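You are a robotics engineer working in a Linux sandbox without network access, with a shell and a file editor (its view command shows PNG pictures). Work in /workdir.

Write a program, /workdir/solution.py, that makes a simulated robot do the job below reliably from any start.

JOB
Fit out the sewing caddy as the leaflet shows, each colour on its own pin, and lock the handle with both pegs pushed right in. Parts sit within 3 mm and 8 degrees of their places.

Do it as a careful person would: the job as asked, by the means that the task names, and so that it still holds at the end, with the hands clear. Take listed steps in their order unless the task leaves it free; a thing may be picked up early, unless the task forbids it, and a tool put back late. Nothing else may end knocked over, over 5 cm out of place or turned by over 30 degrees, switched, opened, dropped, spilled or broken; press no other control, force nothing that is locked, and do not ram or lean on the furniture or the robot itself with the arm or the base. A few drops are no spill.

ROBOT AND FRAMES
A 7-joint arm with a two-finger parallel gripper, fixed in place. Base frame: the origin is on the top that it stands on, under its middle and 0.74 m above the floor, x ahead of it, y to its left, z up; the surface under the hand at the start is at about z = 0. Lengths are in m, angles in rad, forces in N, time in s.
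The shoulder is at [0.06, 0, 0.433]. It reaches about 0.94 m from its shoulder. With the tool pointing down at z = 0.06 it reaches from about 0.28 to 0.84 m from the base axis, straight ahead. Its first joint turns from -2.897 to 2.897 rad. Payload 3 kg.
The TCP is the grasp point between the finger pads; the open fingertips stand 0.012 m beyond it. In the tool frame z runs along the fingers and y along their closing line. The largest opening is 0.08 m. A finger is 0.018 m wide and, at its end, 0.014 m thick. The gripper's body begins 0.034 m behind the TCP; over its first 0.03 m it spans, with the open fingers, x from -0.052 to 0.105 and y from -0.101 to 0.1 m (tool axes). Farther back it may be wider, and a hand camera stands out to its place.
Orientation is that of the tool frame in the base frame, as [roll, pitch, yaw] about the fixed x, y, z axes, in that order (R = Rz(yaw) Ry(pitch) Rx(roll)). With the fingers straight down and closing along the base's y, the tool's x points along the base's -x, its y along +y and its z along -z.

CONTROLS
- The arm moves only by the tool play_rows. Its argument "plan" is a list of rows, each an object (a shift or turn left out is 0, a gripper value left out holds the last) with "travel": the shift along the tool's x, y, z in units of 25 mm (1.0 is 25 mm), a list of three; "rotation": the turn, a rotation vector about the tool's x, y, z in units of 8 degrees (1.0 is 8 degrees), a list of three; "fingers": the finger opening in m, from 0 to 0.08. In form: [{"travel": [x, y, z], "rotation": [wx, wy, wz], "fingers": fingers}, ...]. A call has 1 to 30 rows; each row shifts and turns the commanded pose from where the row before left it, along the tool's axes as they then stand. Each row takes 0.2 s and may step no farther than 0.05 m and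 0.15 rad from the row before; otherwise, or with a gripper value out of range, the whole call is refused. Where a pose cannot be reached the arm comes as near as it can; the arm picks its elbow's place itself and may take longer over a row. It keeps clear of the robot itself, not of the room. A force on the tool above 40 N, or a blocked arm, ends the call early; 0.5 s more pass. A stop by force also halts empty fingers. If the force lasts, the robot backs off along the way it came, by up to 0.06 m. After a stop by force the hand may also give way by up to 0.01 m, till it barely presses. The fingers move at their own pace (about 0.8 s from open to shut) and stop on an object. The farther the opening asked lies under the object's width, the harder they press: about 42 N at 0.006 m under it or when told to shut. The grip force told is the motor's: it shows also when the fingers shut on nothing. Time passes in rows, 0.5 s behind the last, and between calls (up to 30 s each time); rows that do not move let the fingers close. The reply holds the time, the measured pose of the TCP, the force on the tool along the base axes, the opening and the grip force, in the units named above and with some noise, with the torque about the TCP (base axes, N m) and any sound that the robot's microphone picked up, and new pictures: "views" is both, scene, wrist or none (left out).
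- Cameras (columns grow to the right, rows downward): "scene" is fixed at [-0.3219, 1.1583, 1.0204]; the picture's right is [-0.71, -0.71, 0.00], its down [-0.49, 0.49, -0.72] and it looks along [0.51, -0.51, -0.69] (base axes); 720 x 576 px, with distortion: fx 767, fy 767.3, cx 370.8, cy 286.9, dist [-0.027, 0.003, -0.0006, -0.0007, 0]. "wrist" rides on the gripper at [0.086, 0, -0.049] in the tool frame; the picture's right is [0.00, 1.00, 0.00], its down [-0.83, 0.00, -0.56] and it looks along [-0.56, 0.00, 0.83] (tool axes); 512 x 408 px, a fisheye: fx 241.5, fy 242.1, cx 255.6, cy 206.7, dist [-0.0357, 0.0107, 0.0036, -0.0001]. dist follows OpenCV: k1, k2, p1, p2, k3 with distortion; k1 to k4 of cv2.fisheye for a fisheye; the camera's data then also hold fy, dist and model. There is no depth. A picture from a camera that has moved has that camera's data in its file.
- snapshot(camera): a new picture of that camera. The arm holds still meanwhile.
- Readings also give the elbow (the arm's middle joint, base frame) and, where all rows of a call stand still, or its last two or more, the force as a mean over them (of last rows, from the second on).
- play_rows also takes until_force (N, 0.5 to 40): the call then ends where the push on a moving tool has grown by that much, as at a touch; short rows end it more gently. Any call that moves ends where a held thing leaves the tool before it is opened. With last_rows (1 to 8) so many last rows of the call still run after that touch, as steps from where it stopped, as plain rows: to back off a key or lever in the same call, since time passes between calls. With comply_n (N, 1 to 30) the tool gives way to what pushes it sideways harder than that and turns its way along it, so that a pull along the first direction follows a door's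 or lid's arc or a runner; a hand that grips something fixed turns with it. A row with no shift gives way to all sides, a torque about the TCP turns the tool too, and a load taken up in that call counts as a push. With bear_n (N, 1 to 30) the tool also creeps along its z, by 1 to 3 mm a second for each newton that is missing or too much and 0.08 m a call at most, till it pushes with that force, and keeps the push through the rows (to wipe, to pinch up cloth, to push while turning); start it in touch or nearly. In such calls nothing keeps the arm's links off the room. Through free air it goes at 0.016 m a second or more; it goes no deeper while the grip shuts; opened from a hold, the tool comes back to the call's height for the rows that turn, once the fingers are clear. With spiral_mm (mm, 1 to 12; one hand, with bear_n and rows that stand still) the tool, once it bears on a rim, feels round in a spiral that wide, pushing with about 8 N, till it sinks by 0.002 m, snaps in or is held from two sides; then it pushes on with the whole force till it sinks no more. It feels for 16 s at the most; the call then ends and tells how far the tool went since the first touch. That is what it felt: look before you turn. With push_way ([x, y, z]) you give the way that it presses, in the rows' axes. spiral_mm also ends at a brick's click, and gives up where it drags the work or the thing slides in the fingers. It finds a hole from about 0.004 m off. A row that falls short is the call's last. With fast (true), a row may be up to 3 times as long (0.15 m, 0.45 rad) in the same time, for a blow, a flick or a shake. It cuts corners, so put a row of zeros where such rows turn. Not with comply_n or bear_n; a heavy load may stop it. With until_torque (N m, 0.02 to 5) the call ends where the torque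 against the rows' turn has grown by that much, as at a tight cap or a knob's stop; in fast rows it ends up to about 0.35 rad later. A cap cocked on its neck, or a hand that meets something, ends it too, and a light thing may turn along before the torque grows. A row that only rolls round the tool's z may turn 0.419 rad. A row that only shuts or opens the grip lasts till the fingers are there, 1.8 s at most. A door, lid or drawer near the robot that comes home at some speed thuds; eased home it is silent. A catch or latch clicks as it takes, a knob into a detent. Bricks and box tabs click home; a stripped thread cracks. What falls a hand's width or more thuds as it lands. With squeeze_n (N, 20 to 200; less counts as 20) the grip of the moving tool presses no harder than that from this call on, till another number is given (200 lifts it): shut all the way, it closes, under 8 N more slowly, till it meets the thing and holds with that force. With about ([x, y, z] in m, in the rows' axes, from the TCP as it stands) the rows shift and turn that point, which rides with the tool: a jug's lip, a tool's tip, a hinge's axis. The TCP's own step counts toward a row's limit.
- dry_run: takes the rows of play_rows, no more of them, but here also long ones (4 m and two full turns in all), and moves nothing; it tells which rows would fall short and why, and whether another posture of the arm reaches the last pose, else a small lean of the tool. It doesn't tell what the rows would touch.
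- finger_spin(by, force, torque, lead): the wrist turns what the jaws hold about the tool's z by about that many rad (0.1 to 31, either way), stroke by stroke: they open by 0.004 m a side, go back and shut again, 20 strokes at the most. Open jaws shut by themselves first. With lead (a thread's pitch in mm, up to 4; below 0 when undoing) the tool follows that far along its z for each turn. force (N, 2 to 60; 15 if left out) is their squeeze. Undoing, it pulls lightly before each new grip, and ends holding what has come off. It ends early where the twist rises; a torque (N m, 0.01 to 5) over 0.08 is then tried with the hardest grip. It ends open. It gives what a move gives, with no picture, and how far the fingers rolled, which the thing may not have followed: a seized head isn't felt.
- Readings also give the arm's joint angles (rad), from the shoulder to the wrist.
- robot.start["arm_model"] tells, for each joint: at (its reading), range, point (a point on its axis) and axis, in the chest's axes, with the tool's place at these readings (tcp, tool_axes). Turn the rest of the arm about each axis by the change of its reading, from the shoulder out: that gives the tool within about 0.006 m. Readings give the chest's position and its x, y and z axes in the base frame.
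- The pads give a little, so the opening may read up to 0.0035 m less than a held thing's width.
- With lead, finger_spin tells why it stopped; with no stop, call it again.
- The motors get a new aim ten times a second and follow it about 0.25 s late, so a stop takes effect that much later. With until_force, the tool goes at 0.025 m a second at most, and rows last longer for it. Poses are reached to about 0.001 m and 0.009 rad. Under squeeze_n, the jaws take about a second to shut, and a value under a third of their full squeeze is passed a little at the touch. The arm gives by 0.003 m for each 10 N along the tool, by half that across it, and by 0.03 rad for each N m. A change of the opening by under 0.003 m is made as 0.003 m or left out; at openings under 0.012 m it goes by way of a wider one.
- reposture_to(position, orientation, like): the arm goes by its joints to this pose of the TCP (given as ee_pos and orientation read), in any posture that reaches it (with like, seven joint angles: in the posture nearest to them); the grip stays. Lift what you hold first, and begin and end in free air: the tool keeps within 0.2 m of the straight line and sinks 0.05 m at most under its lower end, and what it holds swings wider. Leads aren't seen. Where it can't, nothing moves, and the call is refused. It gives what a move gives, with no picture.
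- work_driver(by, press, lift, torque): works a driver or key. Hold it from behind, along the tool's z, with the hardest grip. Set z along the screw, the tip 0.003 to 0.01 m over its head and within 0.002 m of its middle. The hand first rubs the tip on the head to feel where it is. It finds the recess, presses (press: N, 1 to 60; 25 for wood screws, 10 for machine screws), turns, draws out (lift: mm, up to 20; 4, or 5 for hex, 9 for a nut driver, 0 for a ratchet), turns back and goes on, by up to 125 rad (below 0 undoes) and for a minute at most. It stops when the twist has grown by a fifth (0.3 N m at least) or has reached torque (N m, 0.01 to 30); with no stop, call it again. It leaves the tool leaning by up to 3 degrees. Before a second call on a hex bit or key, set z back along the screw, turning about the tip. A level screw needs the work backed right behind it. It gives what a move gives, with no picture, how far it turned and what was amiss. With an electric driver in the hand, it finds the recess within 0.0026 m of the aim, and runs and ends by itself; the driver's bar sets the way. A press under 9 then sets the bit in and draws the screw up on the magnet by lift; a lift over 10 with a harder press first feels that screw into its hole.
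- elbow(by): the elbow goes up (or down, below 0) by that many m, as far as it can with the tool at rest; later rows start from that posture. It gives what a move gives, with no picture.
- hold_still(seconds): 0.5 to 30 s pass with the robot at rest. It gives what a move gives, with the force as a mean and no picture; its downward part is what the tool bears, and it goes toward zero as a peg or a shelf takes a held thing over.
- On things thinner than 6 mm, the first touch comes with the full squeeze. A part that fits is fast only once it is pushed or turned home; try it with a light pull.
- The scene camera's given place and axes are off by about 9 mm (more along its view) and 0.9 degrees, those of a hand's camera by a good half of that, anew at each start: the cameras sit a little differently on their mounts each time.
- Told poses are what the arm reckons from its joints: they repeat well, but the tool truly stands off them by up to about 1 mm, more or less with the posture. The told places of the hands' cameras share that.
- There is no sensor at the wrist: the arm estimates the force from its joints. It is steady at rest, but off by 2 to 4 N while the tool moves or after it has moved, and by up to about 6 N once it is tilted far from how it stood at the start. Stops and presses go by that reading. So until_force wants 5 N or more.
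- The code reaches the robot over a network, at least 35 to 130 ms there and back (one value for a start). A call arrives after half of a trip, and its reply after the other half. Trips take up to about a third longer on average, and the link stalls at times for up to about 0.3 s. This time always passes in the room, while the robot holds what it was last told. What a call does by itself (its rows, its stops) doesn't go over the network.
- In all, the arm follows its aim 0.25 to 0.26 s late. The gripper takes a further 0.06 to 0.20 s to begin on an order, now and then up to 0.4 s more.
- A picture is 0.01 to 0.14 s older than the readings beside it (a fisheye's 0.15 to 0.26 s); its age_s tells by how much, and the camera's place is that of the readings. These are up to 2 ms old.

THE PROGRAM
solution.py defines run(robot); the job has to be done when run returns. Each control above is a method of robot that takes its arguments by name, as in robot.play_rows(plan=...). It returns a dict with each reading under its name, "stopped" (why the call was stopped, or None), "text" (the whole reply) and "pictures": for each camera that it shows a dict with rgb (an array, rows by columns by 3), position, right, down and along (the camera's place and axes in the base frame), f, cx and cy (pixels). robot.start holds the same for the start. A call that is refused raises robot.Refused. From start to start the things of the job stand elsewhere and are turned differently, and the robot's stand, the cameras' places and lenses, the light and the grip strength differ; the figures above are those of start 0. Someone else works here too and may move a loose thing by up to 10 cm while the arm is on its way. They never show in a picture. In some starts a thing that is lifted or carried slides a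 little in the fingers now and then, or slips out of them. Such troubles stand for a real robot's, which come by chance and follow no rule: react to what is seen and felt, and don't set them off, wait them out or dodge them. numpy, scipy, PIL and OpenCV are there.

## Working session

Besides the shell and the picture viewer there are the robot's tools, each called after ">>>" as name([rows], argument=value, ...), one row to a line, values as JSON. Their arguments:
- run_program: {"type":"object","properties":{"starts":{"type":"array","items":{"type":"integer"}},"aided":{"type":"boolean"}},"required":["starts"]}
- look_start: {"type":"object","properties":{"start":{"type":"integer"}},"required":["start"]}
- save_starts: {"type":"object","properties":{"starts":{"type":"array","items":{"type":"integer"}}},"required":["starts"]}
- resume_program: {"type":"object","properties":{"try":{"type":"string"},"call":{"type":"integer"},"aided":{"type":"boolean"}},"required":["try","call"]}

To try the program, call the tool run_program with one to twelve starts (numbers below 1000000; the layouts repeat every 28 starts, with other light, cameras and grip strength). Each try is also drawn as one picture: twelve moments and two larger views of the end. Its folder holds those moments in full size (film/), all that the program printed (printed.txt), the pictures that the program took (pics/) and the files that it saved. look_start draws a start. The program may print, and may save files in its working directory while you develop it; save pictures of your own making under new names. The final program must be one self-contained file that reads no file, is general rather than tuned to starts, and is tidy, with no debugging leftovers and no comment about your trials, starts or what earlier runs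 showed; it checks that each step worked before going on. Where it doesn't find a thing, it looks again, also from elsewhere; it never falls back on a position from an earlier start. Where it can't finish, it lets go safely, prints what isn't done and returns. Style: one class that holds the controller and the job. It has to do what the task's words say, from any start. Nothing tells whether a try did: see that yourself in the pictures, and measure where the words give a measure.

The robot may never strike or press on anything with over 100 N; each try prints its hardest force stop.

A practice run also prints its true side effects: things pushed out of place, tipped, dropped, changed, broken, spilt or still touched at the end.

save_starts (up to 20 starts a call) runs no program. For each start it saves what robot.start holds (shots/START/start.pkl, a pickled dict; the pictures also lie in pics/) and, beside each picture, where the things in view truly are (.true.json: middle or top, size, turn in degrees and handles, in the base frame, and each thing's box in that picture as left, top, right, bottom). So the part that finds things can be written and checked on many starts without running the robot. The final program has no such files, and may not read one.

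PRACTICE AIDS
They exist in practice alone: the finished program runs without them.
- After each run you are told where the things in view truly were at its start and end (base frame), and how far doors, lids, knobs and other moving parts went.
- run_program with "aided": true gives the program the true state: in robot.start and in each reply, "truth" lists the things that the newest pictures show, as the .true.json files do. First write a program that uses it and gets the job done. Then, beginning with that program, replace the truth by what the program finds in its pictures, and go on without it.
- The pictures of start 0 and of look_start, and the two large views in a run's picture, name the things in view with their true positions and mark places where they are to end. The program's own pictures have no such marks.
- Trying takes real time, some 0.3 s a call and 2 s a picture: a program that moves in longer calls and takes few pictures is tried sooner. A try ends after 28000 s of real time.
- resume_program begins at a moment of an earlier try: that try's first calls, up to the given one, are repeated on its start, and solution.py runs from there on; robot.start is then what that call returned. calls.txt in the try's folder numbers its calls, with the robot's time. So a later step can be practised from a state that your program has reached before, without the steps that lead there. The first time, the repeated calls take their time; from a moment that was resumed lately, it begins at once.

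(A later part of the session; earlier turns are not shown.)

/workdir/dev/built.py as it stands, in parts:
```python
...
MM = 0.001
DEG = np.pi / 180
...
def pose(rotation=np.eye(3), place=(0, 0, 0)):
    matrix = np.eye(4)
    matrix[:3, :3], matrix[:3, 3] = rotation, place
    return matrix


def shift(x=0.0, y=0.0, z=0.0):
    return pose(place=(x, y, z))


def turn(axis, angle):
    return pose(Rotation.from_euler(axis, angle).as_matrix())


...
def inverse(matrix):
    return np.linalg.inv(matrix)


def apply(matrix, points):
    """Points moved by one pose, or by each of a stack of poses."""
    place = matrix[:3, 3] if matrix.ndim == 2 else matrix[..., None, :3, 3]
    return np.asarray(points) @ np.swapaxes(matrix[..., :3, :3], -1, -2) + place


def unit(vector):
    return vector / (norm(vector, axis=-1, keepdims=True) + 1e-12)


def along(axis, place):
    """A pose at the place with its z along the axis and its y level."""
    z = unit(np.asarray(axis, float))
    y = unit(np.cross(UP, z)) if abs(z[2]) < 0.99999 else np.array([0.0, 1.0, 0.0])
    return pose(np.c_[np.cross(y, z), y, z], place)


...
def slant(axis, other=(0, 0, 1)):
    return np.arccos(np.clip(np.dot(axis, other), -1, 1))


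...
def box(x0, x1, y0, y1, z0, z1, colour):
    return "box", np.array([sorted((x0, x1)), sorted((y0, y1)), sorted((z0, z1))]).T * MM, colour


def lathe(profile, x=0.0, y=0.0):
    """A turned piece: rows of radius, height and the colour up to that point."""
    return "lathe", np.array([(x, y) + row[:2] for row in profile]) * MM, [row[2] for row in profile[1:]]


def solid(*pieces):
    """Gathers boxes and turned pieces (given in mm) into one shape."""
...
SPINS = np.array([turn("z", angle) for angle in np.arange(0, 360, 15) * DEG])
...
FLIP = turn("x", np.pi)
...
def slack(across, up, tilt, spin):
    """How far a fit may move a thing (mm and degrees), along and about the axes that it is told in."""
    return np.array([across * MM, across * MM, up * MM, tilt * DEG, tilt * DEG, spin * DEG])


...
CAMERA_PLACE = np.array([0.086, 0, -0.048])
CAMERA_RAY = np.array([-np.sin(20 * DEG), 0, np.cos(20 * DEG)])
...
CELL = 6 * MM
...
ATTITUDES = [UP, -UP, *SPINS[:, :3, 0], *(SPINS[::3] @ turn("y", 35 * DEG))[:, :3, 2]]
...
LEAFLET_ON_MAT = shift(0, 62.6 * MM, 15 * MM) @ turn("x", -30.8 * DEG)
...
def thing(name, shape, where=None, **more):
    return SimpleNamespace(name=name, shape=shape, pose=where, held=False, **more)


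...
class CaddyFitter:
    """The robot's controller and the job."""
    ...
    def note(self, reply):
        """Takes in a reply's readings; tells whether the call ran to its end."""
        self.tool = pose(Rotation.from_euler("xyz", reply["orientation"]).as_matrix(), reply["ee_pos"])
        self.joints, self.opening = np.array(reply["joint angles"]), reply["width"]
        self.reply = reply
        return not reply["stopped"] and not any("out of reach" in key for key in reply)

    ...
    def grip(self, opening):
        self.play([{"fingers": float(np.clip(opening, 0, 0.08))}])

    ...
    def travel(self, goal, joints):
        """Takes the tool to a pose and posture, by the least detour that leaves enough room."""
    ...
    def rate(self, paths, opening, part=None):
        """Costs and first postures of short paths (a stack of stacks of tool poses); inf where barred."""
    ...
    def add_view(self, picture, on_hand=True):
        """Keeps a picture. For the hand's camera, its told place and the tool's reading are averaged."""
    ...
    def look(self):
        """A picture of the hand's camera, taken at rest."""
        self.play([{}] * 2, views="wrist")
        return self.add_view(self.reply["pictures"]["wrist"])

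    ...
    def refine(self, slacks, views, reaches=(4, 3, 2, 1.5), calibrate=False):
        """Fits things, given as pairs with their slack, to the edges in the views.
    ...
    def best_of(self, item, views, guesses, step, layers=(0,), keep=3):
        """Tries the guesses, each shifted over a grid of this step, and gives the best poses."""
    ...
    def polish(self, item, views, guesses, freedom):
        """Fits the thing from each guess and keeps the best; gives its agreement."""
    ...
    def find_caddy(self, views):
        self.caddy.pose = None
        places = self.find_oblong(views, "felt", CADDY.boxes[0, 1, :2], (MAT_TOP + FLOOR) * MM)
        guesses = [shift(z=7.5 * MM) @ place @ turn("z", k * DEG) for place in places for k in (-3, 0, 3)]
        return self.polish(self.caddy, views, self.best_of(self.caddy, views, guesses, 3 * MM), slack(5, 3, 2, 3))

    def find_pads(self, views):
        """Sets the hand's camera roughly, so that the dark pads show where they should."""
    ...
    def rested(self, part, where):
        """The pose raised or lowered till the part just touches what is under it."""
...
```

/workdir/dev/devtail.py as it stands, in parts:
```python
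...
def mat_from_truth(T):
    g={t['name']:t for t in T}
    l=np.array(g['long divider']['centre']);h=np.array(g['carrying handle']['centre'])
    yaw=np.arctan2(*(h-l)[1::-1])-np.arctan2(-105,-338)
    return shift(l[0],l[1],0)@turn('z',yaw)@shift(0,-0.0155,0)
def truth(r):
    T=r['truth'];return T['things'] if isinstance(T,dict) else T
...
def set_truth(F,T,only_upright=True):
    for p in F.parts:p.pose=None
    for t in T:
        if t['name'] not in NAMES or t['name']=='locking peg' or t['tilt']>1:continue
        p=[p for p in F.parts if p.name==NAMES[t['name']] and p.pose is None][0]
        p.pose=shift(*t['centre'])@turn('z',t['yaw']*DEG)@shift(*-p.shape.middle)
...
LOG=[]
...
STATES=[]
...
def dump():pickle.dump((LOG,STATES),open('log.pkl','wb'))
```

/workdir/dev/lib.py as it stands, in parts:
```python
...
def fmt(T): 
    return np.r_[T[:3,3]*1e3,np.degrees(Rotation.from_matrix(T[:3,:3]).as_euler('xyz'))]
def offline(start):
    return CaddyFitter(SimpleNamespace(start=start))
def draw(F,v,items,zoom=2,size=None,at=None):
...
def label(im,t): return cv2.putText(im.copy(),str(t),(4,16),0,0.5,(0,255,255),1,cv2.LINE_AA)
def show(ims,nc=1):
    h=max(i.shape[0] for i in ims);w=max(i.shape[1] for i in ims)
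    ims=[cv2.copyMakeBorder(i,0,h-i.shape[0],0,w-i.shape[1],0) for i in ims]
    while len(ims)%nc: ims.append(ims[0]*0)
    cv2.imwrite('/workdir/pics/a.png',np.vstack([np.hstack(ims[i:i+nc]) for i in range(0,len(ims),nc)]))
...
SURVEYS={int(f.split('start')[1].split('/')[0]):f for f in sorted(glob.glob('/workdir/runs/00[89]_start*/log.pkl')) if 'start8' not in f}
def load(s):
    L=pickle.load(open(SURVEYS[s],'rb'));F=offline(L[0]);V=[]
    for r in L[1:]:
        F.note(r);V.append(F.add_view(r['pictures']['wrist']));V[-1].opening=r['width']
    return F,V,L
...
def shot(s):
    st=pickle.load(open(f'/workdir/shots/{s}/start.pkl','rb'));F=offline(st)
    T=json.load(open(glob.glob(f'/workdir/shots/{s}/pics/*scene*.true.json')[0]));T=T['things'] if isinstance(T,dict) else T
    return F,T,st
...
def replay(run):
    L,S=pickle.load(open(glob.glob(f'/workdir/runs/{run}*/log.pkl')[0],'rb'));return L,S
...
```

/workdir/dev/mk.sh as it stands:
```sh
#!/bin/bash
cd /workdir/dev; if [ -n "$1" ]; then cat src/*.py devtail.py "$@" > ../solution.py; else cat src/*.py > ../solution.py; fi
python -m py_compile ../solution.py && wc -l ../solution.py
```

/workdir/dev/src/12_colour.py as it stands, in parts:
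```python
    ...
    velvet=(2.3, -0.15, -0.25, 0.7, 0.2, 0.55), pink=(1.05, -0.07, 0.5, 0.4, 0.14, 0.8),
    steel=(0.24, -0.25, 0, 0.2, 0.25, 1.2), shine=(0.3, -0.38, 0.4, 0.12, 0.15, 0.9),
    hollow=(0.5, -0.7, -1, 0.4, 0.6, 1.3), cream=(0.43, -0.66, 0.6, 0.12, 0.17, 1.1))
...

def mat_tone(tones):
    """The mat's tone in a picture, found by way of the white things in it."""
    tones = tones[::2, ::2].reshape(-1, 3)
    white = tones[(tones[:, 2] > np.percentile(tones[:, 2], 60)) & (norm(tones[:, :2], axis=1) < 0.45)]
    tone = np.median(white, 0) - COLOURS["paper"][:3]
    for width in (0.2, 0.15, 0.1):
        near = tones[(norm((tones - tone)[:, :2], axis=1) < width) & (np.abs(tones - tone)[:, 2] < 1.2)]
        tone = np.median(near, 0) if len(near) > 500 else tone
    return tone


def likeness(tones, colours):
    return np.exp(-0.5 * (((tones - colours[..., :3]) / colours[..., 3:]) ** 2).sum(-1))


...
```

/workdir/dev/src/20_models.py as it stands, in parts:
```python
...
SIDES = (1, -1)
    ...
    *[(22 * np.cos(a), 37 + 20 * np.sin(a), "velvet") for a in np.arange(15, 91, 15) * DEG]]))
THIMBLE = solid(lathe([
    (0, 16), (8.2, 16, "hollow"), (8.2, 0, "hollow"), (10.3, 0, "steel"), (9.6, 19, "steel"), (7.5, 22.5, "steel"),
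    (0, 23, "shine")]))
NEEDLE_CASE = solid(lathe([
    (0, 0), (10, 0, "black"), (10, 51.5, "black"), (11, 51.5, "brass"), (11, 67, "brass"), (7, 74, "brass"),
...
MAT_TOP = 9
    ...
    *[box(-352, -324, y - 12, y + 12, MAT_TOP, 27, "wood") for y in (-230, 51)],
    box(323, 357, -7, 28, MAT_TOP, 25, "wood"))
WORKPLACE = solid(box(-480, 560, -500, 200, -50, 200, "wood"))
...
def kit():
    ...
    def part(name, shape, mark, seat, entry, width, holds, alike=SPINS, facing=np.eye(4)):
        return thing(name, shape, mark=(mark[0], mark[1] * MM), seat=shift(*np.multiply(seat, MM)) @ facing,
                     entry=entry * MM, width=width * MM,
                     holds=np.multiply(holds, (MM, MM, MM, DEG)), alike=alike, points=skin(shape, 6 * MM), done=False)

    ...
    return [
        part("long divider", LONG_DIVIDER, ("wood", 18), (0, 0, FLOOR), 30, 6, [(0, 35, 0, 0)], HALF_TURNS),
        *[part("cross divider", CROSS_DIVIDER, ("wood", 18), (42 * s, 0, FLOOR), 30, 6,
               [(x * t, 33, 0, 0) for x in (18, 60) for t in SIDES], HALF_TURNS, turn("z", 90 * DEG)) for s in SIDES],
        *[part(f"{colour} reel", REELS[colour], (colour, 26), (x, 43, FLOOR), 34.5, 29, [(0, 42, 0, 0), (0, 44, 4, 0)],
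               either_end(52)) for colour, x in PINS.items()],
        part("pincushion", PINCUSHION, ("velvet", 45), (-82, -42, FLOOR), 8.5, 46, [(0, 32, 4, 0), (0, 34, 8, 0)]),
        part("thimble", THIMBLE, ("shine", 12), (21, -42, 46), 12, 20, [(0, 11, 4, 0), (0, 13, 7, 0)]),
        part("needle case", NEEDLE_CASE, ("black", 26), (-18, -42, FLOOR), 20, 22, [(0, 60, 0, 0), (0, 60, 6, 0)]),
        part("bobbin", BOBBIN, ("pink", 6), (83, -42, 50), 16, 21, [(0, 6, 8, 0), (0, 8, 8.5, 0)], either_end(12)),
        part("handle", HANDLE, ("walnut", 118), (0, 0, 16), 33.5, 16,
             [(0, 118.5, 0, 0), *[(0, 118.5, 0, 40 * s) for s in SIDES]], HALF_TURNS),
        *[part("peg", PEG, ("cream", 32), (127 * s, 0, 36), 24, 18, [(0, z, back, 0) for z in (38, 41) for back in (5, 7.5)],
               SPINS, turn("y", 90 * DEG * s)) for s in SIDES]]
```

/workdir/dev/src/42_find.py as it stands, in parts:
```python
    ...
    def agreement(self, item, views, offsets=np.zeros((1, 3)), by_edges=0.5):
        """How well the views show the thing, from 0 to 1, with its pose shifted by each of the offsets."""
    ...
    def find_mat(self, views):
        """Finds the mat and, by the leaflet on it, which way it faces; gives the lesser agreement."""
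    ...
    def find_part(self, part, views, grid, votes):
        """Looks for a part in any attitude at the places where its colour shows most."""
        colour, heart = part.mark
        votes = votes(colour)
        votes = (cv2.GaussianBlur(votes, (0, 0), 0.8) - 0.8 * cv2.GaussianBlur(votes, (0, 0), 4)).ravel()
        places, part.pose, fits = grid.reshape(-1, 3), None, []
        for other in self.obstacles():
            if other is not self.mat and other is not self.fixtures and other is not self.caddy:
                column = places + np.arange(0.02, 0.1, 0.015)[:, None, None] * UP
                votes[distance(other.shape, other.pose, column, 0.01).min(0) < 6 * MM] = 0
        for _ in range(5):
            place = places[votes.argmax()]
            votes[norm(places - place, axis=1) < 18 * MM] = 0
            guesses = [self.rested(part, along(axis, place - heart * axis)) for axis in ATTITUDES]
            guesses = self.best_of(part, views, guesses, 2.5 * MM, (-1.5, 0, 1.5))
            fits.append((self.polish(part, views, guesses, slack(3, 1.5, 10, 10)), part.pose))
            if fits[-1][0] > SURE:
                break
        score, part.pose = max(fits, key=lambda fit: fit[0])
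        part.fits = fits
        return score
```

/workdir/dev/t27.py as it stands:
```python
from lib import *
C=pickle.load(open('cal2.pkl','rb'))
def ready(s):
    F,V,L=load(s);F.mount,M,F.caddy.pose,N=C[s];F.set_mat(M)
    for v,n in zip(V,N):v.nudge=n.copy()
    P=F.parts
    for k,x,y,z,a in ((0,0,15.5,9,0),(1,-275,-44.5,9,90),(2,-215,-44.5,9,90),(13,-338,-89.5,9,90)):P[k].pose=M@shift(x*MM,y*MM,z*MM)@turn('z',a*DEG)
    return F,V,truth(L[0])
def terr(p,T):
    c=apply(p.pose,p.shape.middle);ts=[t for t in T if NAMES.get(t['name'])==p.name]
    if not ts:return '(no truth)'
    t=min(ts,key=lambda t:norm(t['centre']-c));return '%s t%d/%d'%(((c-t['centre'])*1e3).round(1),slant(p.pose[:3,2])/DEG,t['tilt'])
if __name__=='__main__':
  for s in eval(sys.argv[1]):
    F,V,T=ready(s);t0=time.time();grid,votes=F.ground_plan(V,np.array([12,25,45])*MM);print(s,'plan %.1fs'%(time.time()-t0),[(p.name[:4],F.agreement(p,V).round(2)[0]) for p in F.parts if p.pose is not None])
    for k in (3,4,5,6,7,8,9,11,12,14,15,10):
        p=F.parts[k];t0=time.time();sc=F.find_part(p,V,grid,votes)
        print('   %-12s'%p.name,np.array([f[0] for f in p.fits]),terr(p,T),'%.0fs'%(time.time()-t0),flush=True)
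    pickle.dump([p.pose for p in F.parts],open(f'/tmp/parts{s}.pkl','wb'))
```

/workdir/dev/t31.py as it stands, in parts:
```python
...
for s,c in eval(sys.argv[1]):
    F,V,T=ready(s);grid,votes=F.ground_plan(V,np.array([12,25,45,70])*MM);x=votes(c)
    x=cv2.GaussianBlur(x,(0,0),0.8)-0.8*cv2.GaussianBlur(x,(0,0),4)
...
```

View /workdir/pics/a.png

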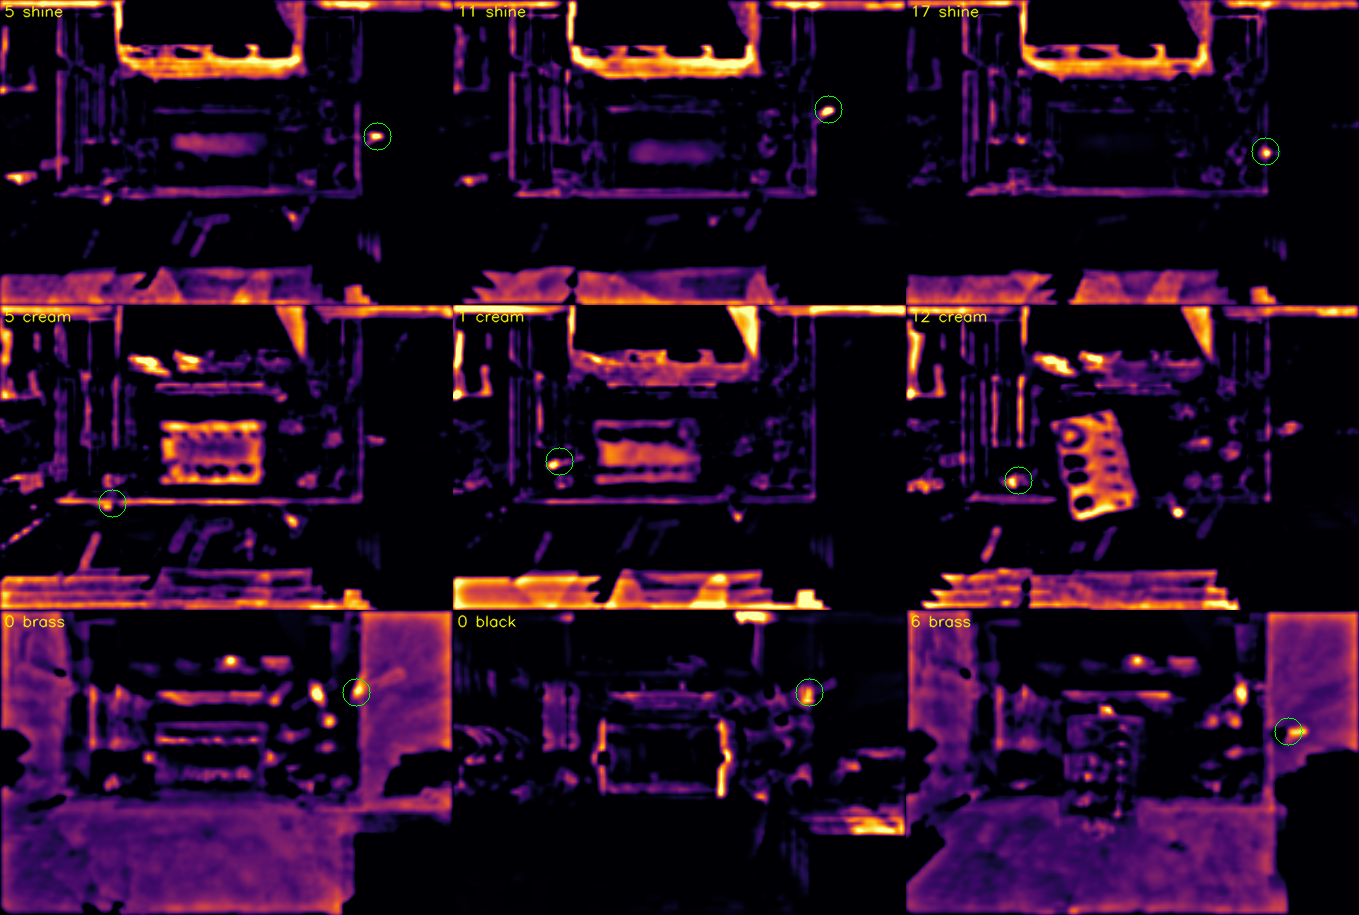

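```bash
cd /workdir/dev; python - <<'EOF'
p='src/42_find.py';s=open(p).read()
s=s.replace('''        votes = votes(colour)
        votes = (cv2.GaussianBlur(votes, (0, 0), 0.8) - 0.8 * cv2.GaussianBlur(votes, (0, 0), 4)).ravel()
''','''        votes, size = cv2.GaussianBlur(votes(colour), (0, 0), 0.7), round(part.shape.radius / CELL) + 1
        ring = cv2.circle(np.zeros((2 * size + 1,) * 2, np.uint8), (size, size), size, 1)
        votes = (votes - 0.85 * cv2.dilate(votes, ring)).ravel()
''')
open(p,'w').write(s)
p='src/20_models.py';s=open(p).read()
s=s.replace('''    box(323, 357, -7, 28, MAT_TOP, 25, "wood"))''','''    *[box(340 + 11.5 * s, 340 + 17 * s, -6.5, 27.5, MAT_TOP, 25, "wood") for s in SIDES],
    *[box(323, 357, 10.5 + 11.5 * s, 10.5 + 17 * s, MAT_TOP, 25, "wood") for s in SIDES])''')
s=s.replace('NEEDLE_CASE, ("black", 26)','NEEDLE_CASE, ("brass", 62)')
open(p,'w').write(s)
p='t27.py';s=open(p).read()
s=s.replace("[12,25,45]","[12,25,45,70]").replace("for k in (3,4,5,6,7,8,9,11,12,14,15,10):","""W=pickle.load(open(f'/tmp/parts{s}.pkl','rb'));ks=eval(sys.argv[2])
    for k in range(16):
        if k not in ks and W[k] is not None:F.parts[k].pose=W[k]
    for k in ks:""").replace("[(p.name[:4],F.agreement(p,V).round(2)[0]) for p in F.parts if p.pose is not None]","")
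open(p,'w').write(s)
EOF
cat > t25.py <<'EOF'
from lib import *
for s in eval(sys.argv[1]):
    F,T,st=shot(s);M=mat_from_truth(T);t0=time.time()
    v=F.add_view(st['pictures']['scene'],False);sc=F.find_mat([v]);e=fmt(inverse(M)@F.mat.pose)[[0,1,5]].round()
    if abs(e).max()>40 or sc<.3:print(s,'err',e,'%.2f'%sc,F.tints[False],flush=True)
EOF
(OMP_NUM_THREADS=1 python t27.py "[5,7,15,0]" "(11,14,15,10)" > /tmp/o1 & (OMP_NUM_THREADS=1 python t25.py "list(range(32))+list(range(100,120))";OMP_NUM_THREADS=1 python t27.py "[12,11,17]" "(11,14,15,10)") > /tmp/o2; wait); cat /tmp/o1 /tmp/o2
```

```text
5 plan 2.2s
   needle case  [0.21 0.34 0.14 0.17 0.11] [ 12.4 -15.6   5.4] t31/0 13s
   peg          [0.4  0.14 0.34 0.16 0.06] [-416.8   28.8   -8.2] t92/9 9s
   peg          [0.14 0.34 0.16 0.06 0.18] [ 0.8  0.5 -0.1] t90/9 9s
   thimble      [0.31 0.08 0.15 0.2  0.08] [ 0.4 -1.5 -3.2] t7/92 10s
7 plan 1.6s
   needle case  [0.22 0.32 0.12 0.16 0.16] [ 1.  -0.5 12.8] t5/0 9s
   peg          [0.44 0.33 0.11 0.25 0.22] [  49.9 -415.4   10.2] t91/2 7s
   peg          [0.33 0.11 0.25 0.22 0.09] [-0.2 -0.6 -0.8] t92/2 7s
   thimble      [0.34 0.04 0.36 0.27 0.33] [ 86.9 550.2  18. ] t44/92 9s
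15 plan 2.0s
   needle case  [0.19 0.4  0.16 0.19 0.16] [0.6 1.  0.3] t0/0 11s
   peg          [0.48] [-442.5    1.6    0.3] t92/4 2s
   peg          [0.42 0.15 0.22 0.09 0.13] [ 0.3  3.  -1.3] t91/4 8s
   thimble      [0.45 0.18 0.14 0.2  0.29] [ 0.  1. -2.] t0/0 10s
0 plan 2.0s
   needle case  [0.43 0.21 0.12 0.19 0.11] [-1.8  0.6  8.9] t2/0 12s
   peg          [0.5] [  22.7 -416.5   -4.2] t91/18 3s
   peg          [0.39 0.12 0.   0.16 0.15] [-0.1  0.9 -1.6] t96/18 8s
   thimble      [0.44 0.08 0.27 0.2  0.31] [ 0.3 -0.4 -3.5] t1/0 10s
2 err [-22. -42.  -0.] 0.34 [-0.3   0.15 -1.76]
20 err [ 816. -450.  -90.] 0.00 [-0.37  0.33 -0.71]
22 err [-30.  12.   0.] 0.23 [-0.3   0.16 -1.27]
27 err [-0. -6.  0.] 0.22 [-0.14  0.15 -1.36]
12 plan 2.0s
   needle case  [0.2  0.44 0.15 0.16 0.08] [-0.  -0.6  0.1] t0/0 12s
   peg          [0.42 0.13 0.38 0.11 0.21] [ -83.4 -361.8  -16. ] t91/4 10s
   peg          [0.13 0.38 0.11 0.21 0.14] [-0.4  0.2  0.7] t93/4 10s
   thimble      [0.41 0.11 0.17 0.29 0.35] [ 0.7 -1.7  6.2] t26/180 9s
11 plan 2.2s
   needle case  [0.35 0.14 0.18 0.1  0.11] [-1.2 -0.4 10.9] t2/0 12s
   peg          [0.39 0.15 0.38 0.08 0.15] [ -78.  -339.3   -8. ] t91/9 10s
   peg          [0.15 0.38 0.08 0.15 0.06] [-0.2  0.2 -1. ] t93/9 9s
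   thimble      [0.31 0.11 0.12 0.32 0.08] [119.9 211.9  14.3] t41/92 10s
17 plan 2.0s
   needle case  [0.45 0.22 0.18 0.16 0.12] [-0.2  0.3  0. ] t0/0 11s
   peg          [0.43 0.39 0.13 0.09 0.14] [-482.8   38.3   -8.5] t90/9 9s
   peg          [0.39 0.13 0.1  0.14 0.42] [-482.7   38.1   -8. ] t91/9 9s
   thimble      [0.38 0.18 0.16 0.1  0.29] [-0.7  0.  -1.6] t2/0 8s
```

```bash
cd /workdir/dev; python - <<'EOF'
p='src/12_colour.py';s=open(p).read()
a=s.index("def mat_tone");b=s.index("def likeness")
s=s[:a]+'''def mat_tone(tones):
    """The mat's tone in a picture: the commonest one among the bluest of the muted colours."""
    tones = tones[(norm(tones[..., :2], axis=2) < 0.8) & (tones[..., 2] > -2.8)]
    blueness = tones[:, 1] - tones[:, 0]
    tone = np.median(tones[blueness >= np.percentile(blueness, 92)], 0)
    for _ in range(3):
        tone = np.median(tones[norm((tones - tone)[:, :2], axis=1) < 0.12], 0)
    return tone


'''+s[b:]
open(p,'w').write(s)
EOF
OMP_NUM_THREADS=1 python t25.py "list(range(32))+list(range(100,120))"; cat > t32.py <<'EOF'
from t27 import *
for s in sorted(SURVEYS):
    F,V,T=ready(s);print(s,F.tints[True],np.std([mat_tone(v.tones+F.tints[True]) for v in V],0),end=' | ')
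EOF
OMP_NUM_THREADS=1 python t32.py
```

```text
2 err [-22. -42.  -0.] 0.34 [-0.3   0.15 -1.76]
20 err [-12.   6.   2.] 0.21 [-0.15  0.09 -1.13]
22 err [-30.  12.   0.] 0.23 [-0.29  0.15 -1.27]
27 err [-0. -6.  0.] 0.22 [-0.14  0.15 -1.36]
0 [-0.35  0.18 -1.18] [0.01 0.01 0.12] | 1 [-0.37  0.33 -1.1 ] [0.02 0.02 0.2 ] | 4 [-0.22  0.23 -1.51] [0.   0.01 0.11] | 5 [-0.26  0.18 -1.39] [0.01 0.01 0.11] | 6 [-0.27  0.12 -1.35] [0.   0.01 0.13] | 7 [-0.3   0.22 -1.16] [0.01 0.01 0.1 ] | 10 [-0.21  0.19 -1.63] [0.   0.01 0.08] | 11 [-0.2   0.06 -1.65] [0.   0.01 0.11] | 12 [-0.41  0.22 -1.7 ] [0.01 0.01 0.18] | 14 [-0.3   0.18 -1.57] [0.01 0.01 0.11] | 15 [-0.34  0.32 -1.52] [0.01 0.01 0.08] | 16 [-0.22  0.17 -2.22] [0.01 0.01 0.1 ] | 17 [-0.29  0.22 -1.85] [0.01 0.01 0.12] | 
```

```bash
cd /workdir/dev; cat > src/45_look.py <<'EOF'

    def view_from(self, target, away, heading=None, lean=20 * DEG):
        """Looks at a point from this far, with the camera's side toward the heading if that can be."""
        reach = shift(*-(CAMERA_PLACE + away * CAMERA_RAY))
        goals = shift(*target) @ SPINS @ turn("y", -lean) @ FLIP @ reach
        cost, joints = self.rate(goals[:, None], self.opening)
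        side = self.tool[:2, 0] if heading is None else heading[:2]
        cost -= 2 * SPINS[:, :2, 0] @ unit(side)
        for best in np.argsort(cost)[:3]:
            if np.isfinite(cost[best]) and self.travel(goals[best], joints[best]):
                return self.look()
        return None

    def set_mat(self, where):
        self.mat.pose = self.fixtures.pose = where
        self.leaflet.pose = where @ LEAFLET_ON_MAT

EOF
cat > x_close.py <<'EOF'
def run(robot):
    F=CaddyFitter(robot);LOG.append(robot.start);T=truth(robot.start)
    sv=F.add_view(robot.start['pictures']['scene'],False);print(F.find_mat([sv]));M=F.mat.pose;P=F.parts;V=[]
    def rests():
        for k,x,y,z,a in ((0,0,15.5,9,0),(1,-275,-44.5,9,90),(2,-215,-44.5,9,90),(13,-338,-89.5,9,90)):P[k].pose=F.mat.pose@shift(x*MM,y*MM,z*MM)@turn('z',a*DEG)
    rests()
    for (x,y),away,h,lean,op in (((0,-140),.26,-90,20,.08),((0,-140),.24,45,5,.05),((30,-140),.24,180,35,.015),((-30,-140),.24,0,25,.03)):
        F.grip(op);V.append(F.view_from(apply(M,(x*MM,y*MM,.02)),away,(M@turn('z',h*DEG))[:3,0],lean*DEG))
    F.grip(.08);F.find_pads(V);F.find_mat(V);print(F.find_caddy(V));F.refine([(F.caddy,slack(3,2,2,1))],V,(4,3,2,1.5),True);M=F.mat.pose
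    set_truth(F,T);rests()
    c=np.array([t for t in T if t['name']=='steel thimble'][0]['centre'])
    for h,away,lean in ((180,.17,35),(-90,.17,5),(0,.17,10),(90,.17,40),(-135,.125,20),(135,.125,20)):
        print(F.view_from(c,away,(M@turn('z',h*DEG))[:3,0],lean*DEG) is not None,end=' ')
    for (x,y,z),h,away,lean in (((-338,-90,90),180,.25,55),((-338,-200,90),-135,.2,50),((-338,0,90),180,.2,55),((-150,-140,30),180,.18,0),((-150,-140,30),-90,.18,0)):
        print(F.view_from(apply(M,np.array([x,y,z])*MM),away,(M@turn('z',h*DEG))[:3,0],lean*DEG) is not None,end=' ')
    STATES.append(dict(n=len(LOG)-1,tag=[],mount=F.mount,nudge=np.zeros(6),things=[(t.pose,t.held) for t in F.things]))
    dump()
EOF
./mk.sh x_close.py; sed -i 's/rgb=p\[.rgb.\]\*0+100/rgb=p["rgb"]/' fake.py; OMP_NUM_THREADS=1 timeout 300 python fake.py 5 2>&1 | tail -5
```

```text
1062 ../solution.py
0.30715458108937166
0.026720700070134707
True True True True True True True True True True True calls 54 time 82.60000000000018
```

>>> run_program(starts=[5,23,2], aided=true)

```text
start 5: the program ran to its end; ended at 102 s after 54 calls; force stops 0; side effects: none; picture: runs/018_start5/film.png
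truly, at the start (base frame, m): sewing caddy middle [0.5, -0.228, 0.042], turned 180.0 degrees; long divider middle [0.5, -0.383, 0.027], turned 180.0 degrees; cross divider middle [0.775, -0.323, 0.027], turned -90.0 degrees; cross divider middle [0.715, -0.323, 0.027], turned -90.0 degrees; red cotton reel middle [0.225, -0.313, 0.035], turned 180.0 degrees; orange cotton reel middle [0.301, -0.287, 0.035], turned 100.0 degrees; yellow cotton reel middle [0.253, -0.386, 0.035], turned 131.0 degrees; green cotton reel middle [0.414, -0.032, 0.026], turned 60.0 degrees; blue cotton reel middle [0.212, -0.262, 0.035], turned 0.0 degrees; purple cotton reel middle [0.342, -0.366, 0.035], turned -166.0 degrees; wound bobbin middle [0.17, -0.249, 0.015], turned -82.0 degrees; pincushion middle [0.185, -0.163, 0.038], turned 180.0 degrees; needle case middle [0.145, -0.349, 0.046], turned 23.0 degrees; steel thimble middle [0.113, -0.254, 0.01], turned 86.0 degrees; carrying handle middle [0.838, -0.278, 0.072], turned -90.0 degrees; locking peg middle [0.722, -0.111, 0.018], turned 8.0 degrees
truly, at the end (base frame, m): sewing caddy middle [0.5, -0.228, 0.042], turned 180.0 degrees; long divider middle [0.5, -0.383, 0.027], turned 180.0 degrees; cross divider middle [0.775, -0.323, 0.027], turned -90.0 degrees; cross divider middle [0.715, -0.323, 0.027], turned -90.0 degrees; red cotton reel middle [0.225, -0.313, 0.035], turned 180.0 degrees; orange cotton reel middle [0.301, -0.287, 0.035], turned 100.0 degrees; yellow cotton reel middle [0.253, -0.386, 0.035], turned 131.0 degrees; green cotton reel middle [0.414, -0.032, 0.026], turned 60.0 degrees; blue cotton reel middle [0.212, -0.262, 0.035], turned 0.0 degrees; purple cotton reel middle [0.342, -0.366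, 0.035], turned -166.0 degrees; pincushion middle [0.185, -0.163, 0.038], turned 180.0 degrees; needle case middle [0.145, -0.349, 0.046], turned 23.0 degrees; carrying handle middle [0.838, -0.278, 0.072], turned -90.0 degrees; locking peg middle [0.722, -0.111, 0.018], turned 8.0 degrees; locking peg middle [0.304, -0.081, 0.009], turned 74.0 degrees; caddy board middle [0.5, -0.368, 0.012], turned 180.0 degrees
0.3071529515708495
0.5435893886960395
True True True True True True True True True True True

start 23: the program ran to its end; ended at 104 s after 56 calls; force stops 0; side effects: none; picture: runs/018_start23/film.png
truly, at the start (base frame, m): sewing caddy middle [0.5, -0.228, 0.042], turned 180.0 degrees; long divider middle [0.5, -0.383, 0.027], turned 180.0 degrees; cross divider middle [0.775, -0.323, 0.027], turned -90.0 degrees; cross divider middle [0.715, -0.323, 0.027], turned -90.0 degrees; red cotton reel middle [0.225, -0.313, 0.035], turned 180.0 degrees; orange cotton reel middle [0.29, -0.238, 0.035], turned 180.0 degrees; yellow cotton reel middle [0.24, -0.374, 0.035], turned -104.0 degrees; green cotton reel middle [0.315, -0.302, 0.035], turned -34.0 degrees; blue cotton reel middle [0.239, -0.235, 0.035], turned -38.0 degrees; purple cotton reel middle [0.312, -0.374, 0.035], turned 95.0 degrees; wound bobbin middle [0.16, -0.243, 0.015], turned 180.0 degrees; pincushion middle [0.185, -0.163, 0.038], turned 180.0 degrees; needle case middle [0.179, -0.348, 0.046], turned -70.0 degrees; steel thimble middle [0.095, -0.306, 0.012], turned -64.0 degrees; carrying handle middle [0.838, -0.278, 0.072], turned -90.0 degrees; locking peg middle [0.738, -0.185, 0.022], turned -107.0 degrees
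truly, at the end (base frame, m): sewing caddy middle [0.5, -0.228, 0.042], turned 180.0 degrees; long divider middle [0.5, -0.383, 0.027], turned 180.0 degrees; cross divider middle [0.775, -0.323, 0.027], turned -90.0 degrees; cross divider middle [0.715, -0.323, 0.027], turned -90.0 degrees; red cotton reel middle [0.225, -0.313, 0.035], turned 180.0 degrees; orange cotton reel middle [0.29, -0.238, 0.035], turned 180.0 degrees; yellow cotton reel middle [0.24, -0.374, 0.035], turned -104.0 degrees; green cotton reel middle [0.315, -0.302, 0.035], turned -34.0 degrees; blue cotton reel middle [0.239, -0.235, 0.035], turned -38.0 degrees; purple cotton reel middle [0.312, -0.374, 0.035], turned 95.0 degrees; wound bobbin middle [0.16, -0.243, 0.015], turned 180.0 degrees; pincushion middle [0.185, -0.163, 0.038], turned 180.0 degrees; needle case middle [0.179, -0.348, 0.046], turned -70.0 degrees; steel thimble middle [0.095, -0.306, 0.012], turned -64.0 degrees; carrying handle middle [0.838, -0.278, 0.072], turned -90.0 degrees; locking peg middle [0.738, -0.185, 0.022], turned -107.0 degrees
0.3377851383707581
0.6058423710221142
True True True True True True True True True True True

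start 2: the program ran to its end; ended at 105 s after 55 calls; force stops 0; side effects: none; picture: runs/018_start2/film.png
truly, at the start (base frame, m): sewing caddy middle [0.49, -0.229, 0.042], turned -180.0 degrees; long divider middle [0.49, -0.384, 0.027], turned -180.0 degrees; cross divider middle [0.765, -0.323, 0.027], turned -90.0 degrees; cross divider middle [0.705, -0.323, 0.027], turned -90.0 degrees; red cotton reel middle [0.203, -0.305, 0.035], turned 85.0 degrees; orange cotton reel middle [0.291, -0.134, 0.035], turned 165.0 degrees; yellow cotton reel middle [0.215, -0.389, 0.035], turned -180.0 degrees; green cotton reel middle [0.269, -0.338, 0.035], turned 141.0 degrees; blue cotton reel middle [0.215, -0.239, 0.035], turned -180.0 degrees; purple cotton reel middle [0.28, -0.389, 0.035], turned -180.0 degrees; wound bobbin middle [0.15, -0.244, 0.015], turned -180.0 degrees; pincushion middle [0.175, -0.164, 0.038], turned -180.0 degrees; needle case middle [0.15, -0.379, 0.046], turned -180.0 degrees; steel thimble middle [0.15, -0.309, 0.021], turned -180.0 degrees; carrying handle middle [0.828, -0.278, 0.072], turned -90.0 degrees; locking peg middle [0.727, -0.085, 0.009], turned 65.0 degrees
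truly, at the end (base frame, m): sewing caddy middle [0.49, -0.229, 0.042], turned -180.0 degrees; long divider middle [0.49, -0.384, 0.027], turned -180.0 degrees; cross divider middle [0.765, -0.323, 0.027], turned -90.0 degrees; cross divider middle [0.705, -0.323, 0.027], turned -90.0 degrees; red cotton reel middle [0.203, -0.305, 0.035], turned 85.0 degrees; orange cotton reel middle [0.291, -0.134, 0.035], turned 165.0 degrees; yellow cotton reel middle [0.215, -0.389, 0.035], turned -180.0 degrees; green cotton reel middle [0.269, -0.338, 0.035], turned 141.0 degrees; blue cotton reel middle [0.215, -0.239, 0.035], turned -180.0 degrees; purple cotton reel middle [0.28, -0.389, 0.035], turned -180.0 degrees; wound bobbin middle [0.15, -0.244, 0.015], turned -180.0 degrees; pincushion middle [0.175, -0.164, 0.038], turned -180.0 degrees; needle case middle [0.15, -0.379, 0.046], turned -180.0 degrees; steel thimble middle [0.15, -0.309, 0.021], turned -180.0 degrees; carrying handle middle [0.828, -0.278, 0.072], turned -90.0 degrees; locking peg middle [0.727, -0.085, 0.009], turned 65.0 degrees
0.3420846102826803
0.5913050988236914
True True True True True True True True True True True
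```

```bash
cd /workdir/dev; cat > t33.py <<'EOF'
from lib import *
def loadrun(run):
    L,S=replay(run);F=offline(L[0]);V=[]
    for r in L[1:]:F.note(r);V.append(F.add_view(r['pictures']['wrist']))
    st=S[-1];F.mount=st['mount']
    for t,(p,h) in zip(F.things,st['things']):t.pose,t.held=p,h
    return F,V,truth(L[0])
if __name__=='__main__':
  ims=[]
  for s in (5,23,2):
    F,V,T=loadrun(f'018_start{s}');t=[t for t in T if t['name']=='steel thimble'][0];c=np.array(t['centre']);print(t)
    for v in V[4:10]:ims.append(label(draw(F,v,[],4,250,c),s))
  show(ims,6)
EOF
OMP_NUM_THREADS=1 python t33.py
```

```text
{'name': 'steel thimble', 'centre': [0.113, -0.254, 0.01], 'size': [0.021, 0.021, 0.023], 'yaw': 86.0, 'tilt': 92, 'foot_top_z': [-0.005, 0.025]}
{'name': 'steel thimble', 'centre': [0.095, -0.306, 0.012], 'size': [0.021, 0.021, 0.023], 'yaw': -64.0, 'tilt': 158, 'foot_top_z': [-0.004, 0.028]}
{'name': 'steel thimble', 'centre': [0.15, -0.309, 0.021], 'size': [0.021, 0.021, 0.023], 'yaw': -180.0, 'tilt': 0, 'foot_top_z': [0.009, 0.032]}
```

View /workdir/pics/a.png

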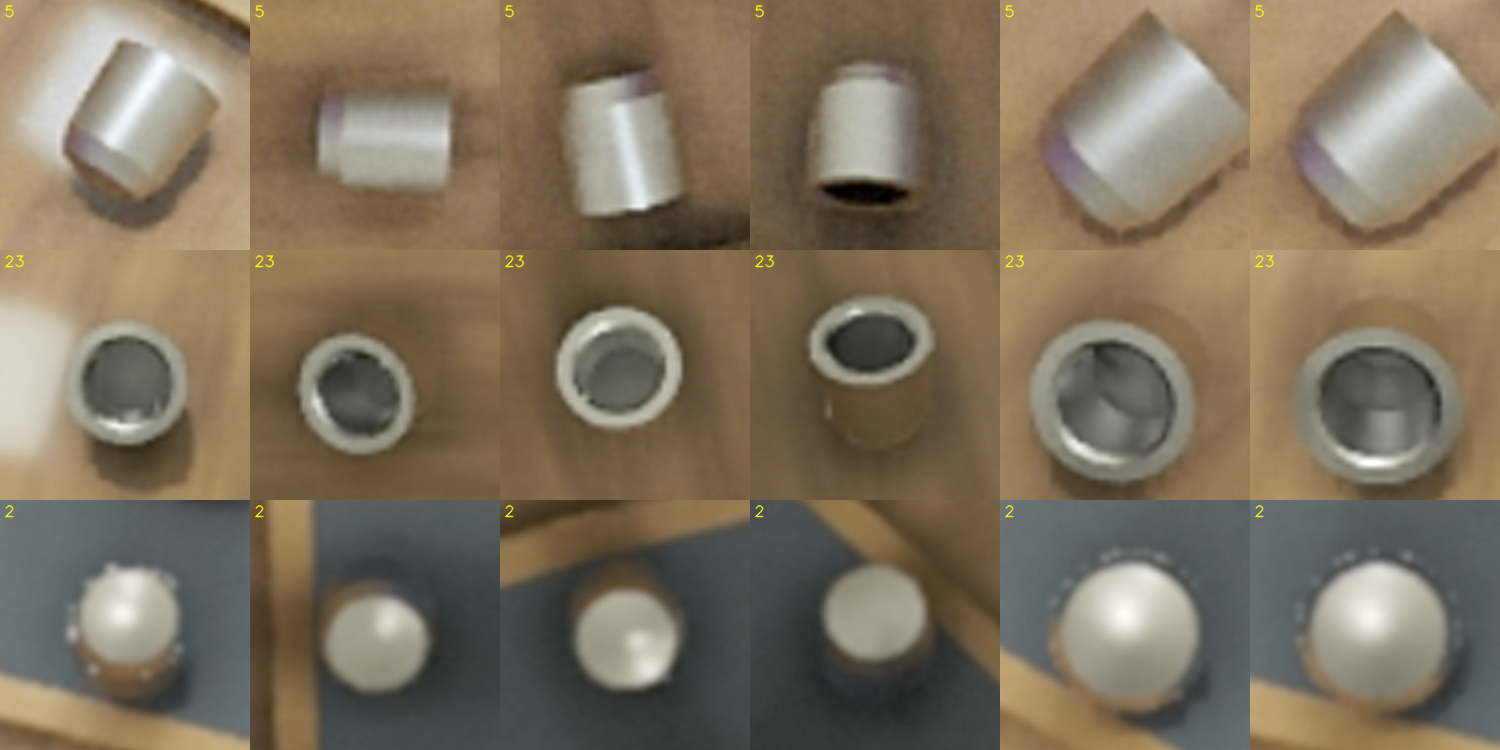

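```bash
cd /workdir/dev; python - <<'EOF'
p='src/20_models.py';s=open(p).read()
a=s.index("THIMBLE = ");b=s.index("NEEDLE_CASE = ")
s=s[:a]+'''THIMBLE = solid(lathe([
    (0, 18), (7.3, 18, "steel"), (7.3, 0, "steel"), (10.3, 0, "shine"), (9.5, 19, "shine"), (8.2, 23, "shine"),
    (0, 23, "shine")]))
'''+s[b:]
open(p,'w').write(s)
p='src/12_colour.py';s=open(p).read()
s=s.replace("steel=(0.24, -0.25, 0, 0.2, 0.25, 1.2)","steel=(0.3, -0.38, -0.6, 0.15, 0.18, 1.2)")
open(p,'w').write(s)
EOF
cat > t34.py <<'EOF'
from t33 import *
import t27
ims=[]
for s in (5,23,2,-5,-7,-11,-12,-10,-4):
    if s>0:F,V,T=loadrun(f'018_start{s}');W=V[4:8]
    else:F,W,T=t27.ready(-s)
    t=[t for t in T if t['name']=='steel thimble'][0];c=np.array(t['centre']);p=F.parts[10];R=[]
    for a in ATTITUDES:
        g=F.best_of(p,W,[F.rested(p,along(a,c*(1,1,0)-.012*a))],2.5*MM,(-1.5,0,1.5));s0=F.agreement(p,W,(g[0][:3,3]-p.pose[:3,3])[None])[0]
        R.append((s0,a,g[0]))
    R.sort(key=lambda r:-r[0]);o=[]
    for s0,a,g in R[:5]:
        sc=F.polish(p,W,[g],slack(3,1.5,10,10));o.append((sc,p.pose,'%.2f>%.2f t%d>%d e%.1f'%(s0,sc,slant(a)/DEG,slant(p.pose[:3,2])/DEG,norm(apply(p.pose,p.shape.middle)-c)*1e3)))
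    print(s,t['tilt'],' | '.join(x[2] for x in o))
    p.pose=max(o,key=lambda x:x[0])[1]
    if s>0:ims+=[draw(F,v,[p],4,200,c) for v in V[4:10]]
show(ims,6)
EOF
OMP_NUM_THREADS=1 python t34.py
```

```text
5 92 0.38>0.40 t0>5 e4.0 | 0.36>0.37 t90>90 e1.5 | 0.35>0.36 t34>38 e2.1 | 0.34>0.36 t90>84 e6.4 | 0.33>0.37 t90>82 e2.6
23 158 0.56>0.59 t180>173 e2.4 | 0.51>0.52 t0>2 e3.6 | 0.39>0.40 t34>34 e4.1 | 0.39>0.46 t34>26 e3.9 | 0.38>0.49 t34>21 e2.2
2 0 0.54>0.56 t0>3 e3.4 | 0.43>0.45 t34>31 e6.4 | 0.42>0.45 t34>27 e5.0 | 0.40>0.40 t180>177 e4.8 | 0.39>0.53 t34>19 e5.3
-5 92 0.26>0.29 t0>8 e3.0 | 0.24>0.24 t180>173 e3.5 | 0.24>0.31 t34>21 e1.0 | 0.24>0.24 t90>91 e1.5 | 0.23>0.28 t34>27 e1.0
-7 92 0.29>0.36 t34>21 e0.8 | 0.28>0.25 t0>10 e3.5 | 0.27>0.31 t34>21 e1.1 | 0.26>0.26 t90>91 e6.1 | 0.26>0.26 t180>175 e2.8
-11 92 0.31>0.31 t34>32 e3.7 | 0.28>0.29 t180>177 e3.2 | 0.28>0.30 t0>5 e2.8 | 0.27>0.35 t34>21 e1.2 | 0.27>0.27 t90>89 e1.5
-12 180 0.41>0.42 t180>176 e4.0 | 0.38>0.43 t34>29 e4.6 | 0.37>0.43 t34>26 e7.1 | 0.36>0.40 t0>6 e3.8 | 0.32>0.40 t34>25 e4.6
-10 0 0.32>0.33 t34>26 e6.3 | 0.29>0.32 t34>27 e5.5 | 0.28>0.29 t0>1 e2.8 | 0.27>0.29 t34>28 e7.2 | 0.26>0.26 t180>171 e4.8
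-4 0 0.37>0.39 t34>27 e5.7 | 0.37>0.36 t0>3 e2.4 | 0.35>0.32 t34>37 e7.0 | 0.35>0.37 t34>19 e4.1 | 0.34>0.37 t180>171 e2.9
```

View /workdir/pics/a.png

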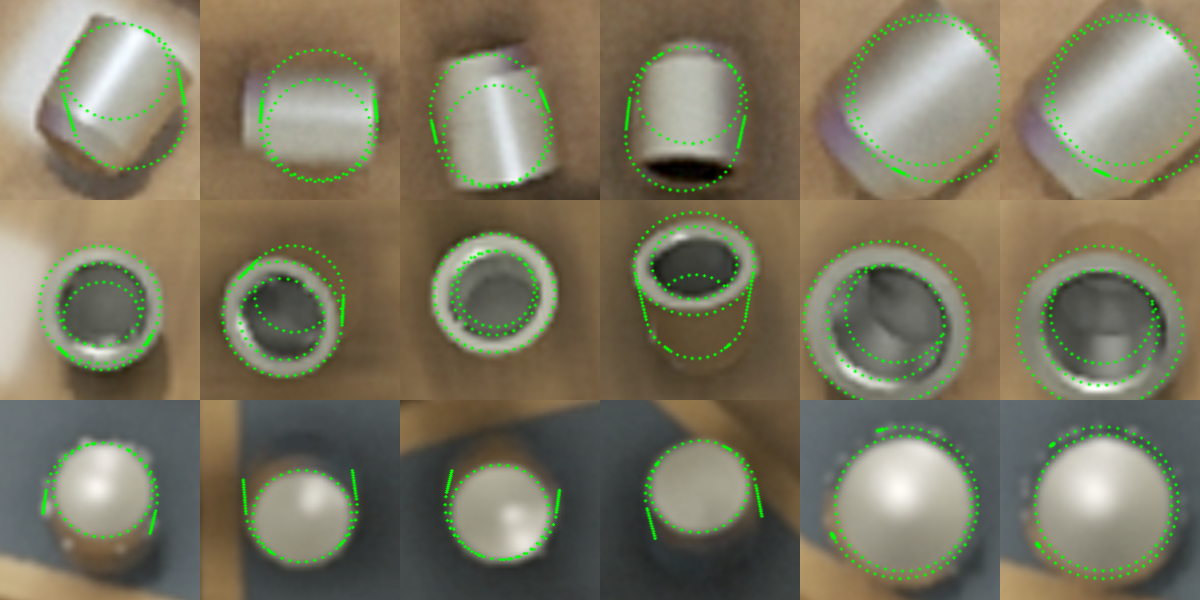

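```bash
cd /workdir/dev; cat > t35.py <<'EOF'
from t33 import *
for s,rs in ((2,(7.4,7.7,8,8.3,8.6)),(23,(6.5,6.8,7.1,7.4,9.4,9.7,10,10.3))):
    F,V,T=loadrun(f'018_start{s}');t=[t for t in T if t['name']=='steel thimble'][0];c=np.array(t['centre']);F.parts[10].pose=None
    for r in rs:
        d=thing('d',solid(lathe([(r,-.1),(r,0,'shine'),(0,0,'shine')])),shift(c[0],c[1],.03 if s==2 else .022))
        F.refine([(d,slack(3,4,.1,.1))],V[4:10],(3,2,1.5));print(s,r,fmt(d.pose)[:3]-c*(1e3,1e3,0),F.agreement(d,V[4:10],by_edges=1))
EOF
OMP_NUM_THREADS=1 python t35.py
```

```text
2 7.4 [-0.03  0.02 30.37] [0.59]
2 7.7 [ 0.01 -0.25 30.05] [0.67]
2 8 [ 0.01 -0.38 29.35] [0.72]
2 8.3 [-0.   -0.47 28.42] [0.73]
2 8.6 [-0.08 -0.09 29.26] [0.69]
23 6.5 [-0.51  0.23 23.83] [0.34]
23 6.8 [-0.51  0.07 24.28] [0.36]
23 7.1 [-0.52 -0.08 23.78] [0.37]
23 7.4 [-0.67 -0.11 23.16] [0.39]
23 9.4 [-0.67 -0.33 19.88] [0.42]
23 9.7 [-0.43 -0.29 19.64] [0.41]
23 10 [-0.29  0.02 21.55] [0.38]
23 10.3 [-0.11  0.07 20.95] [0.37]
```

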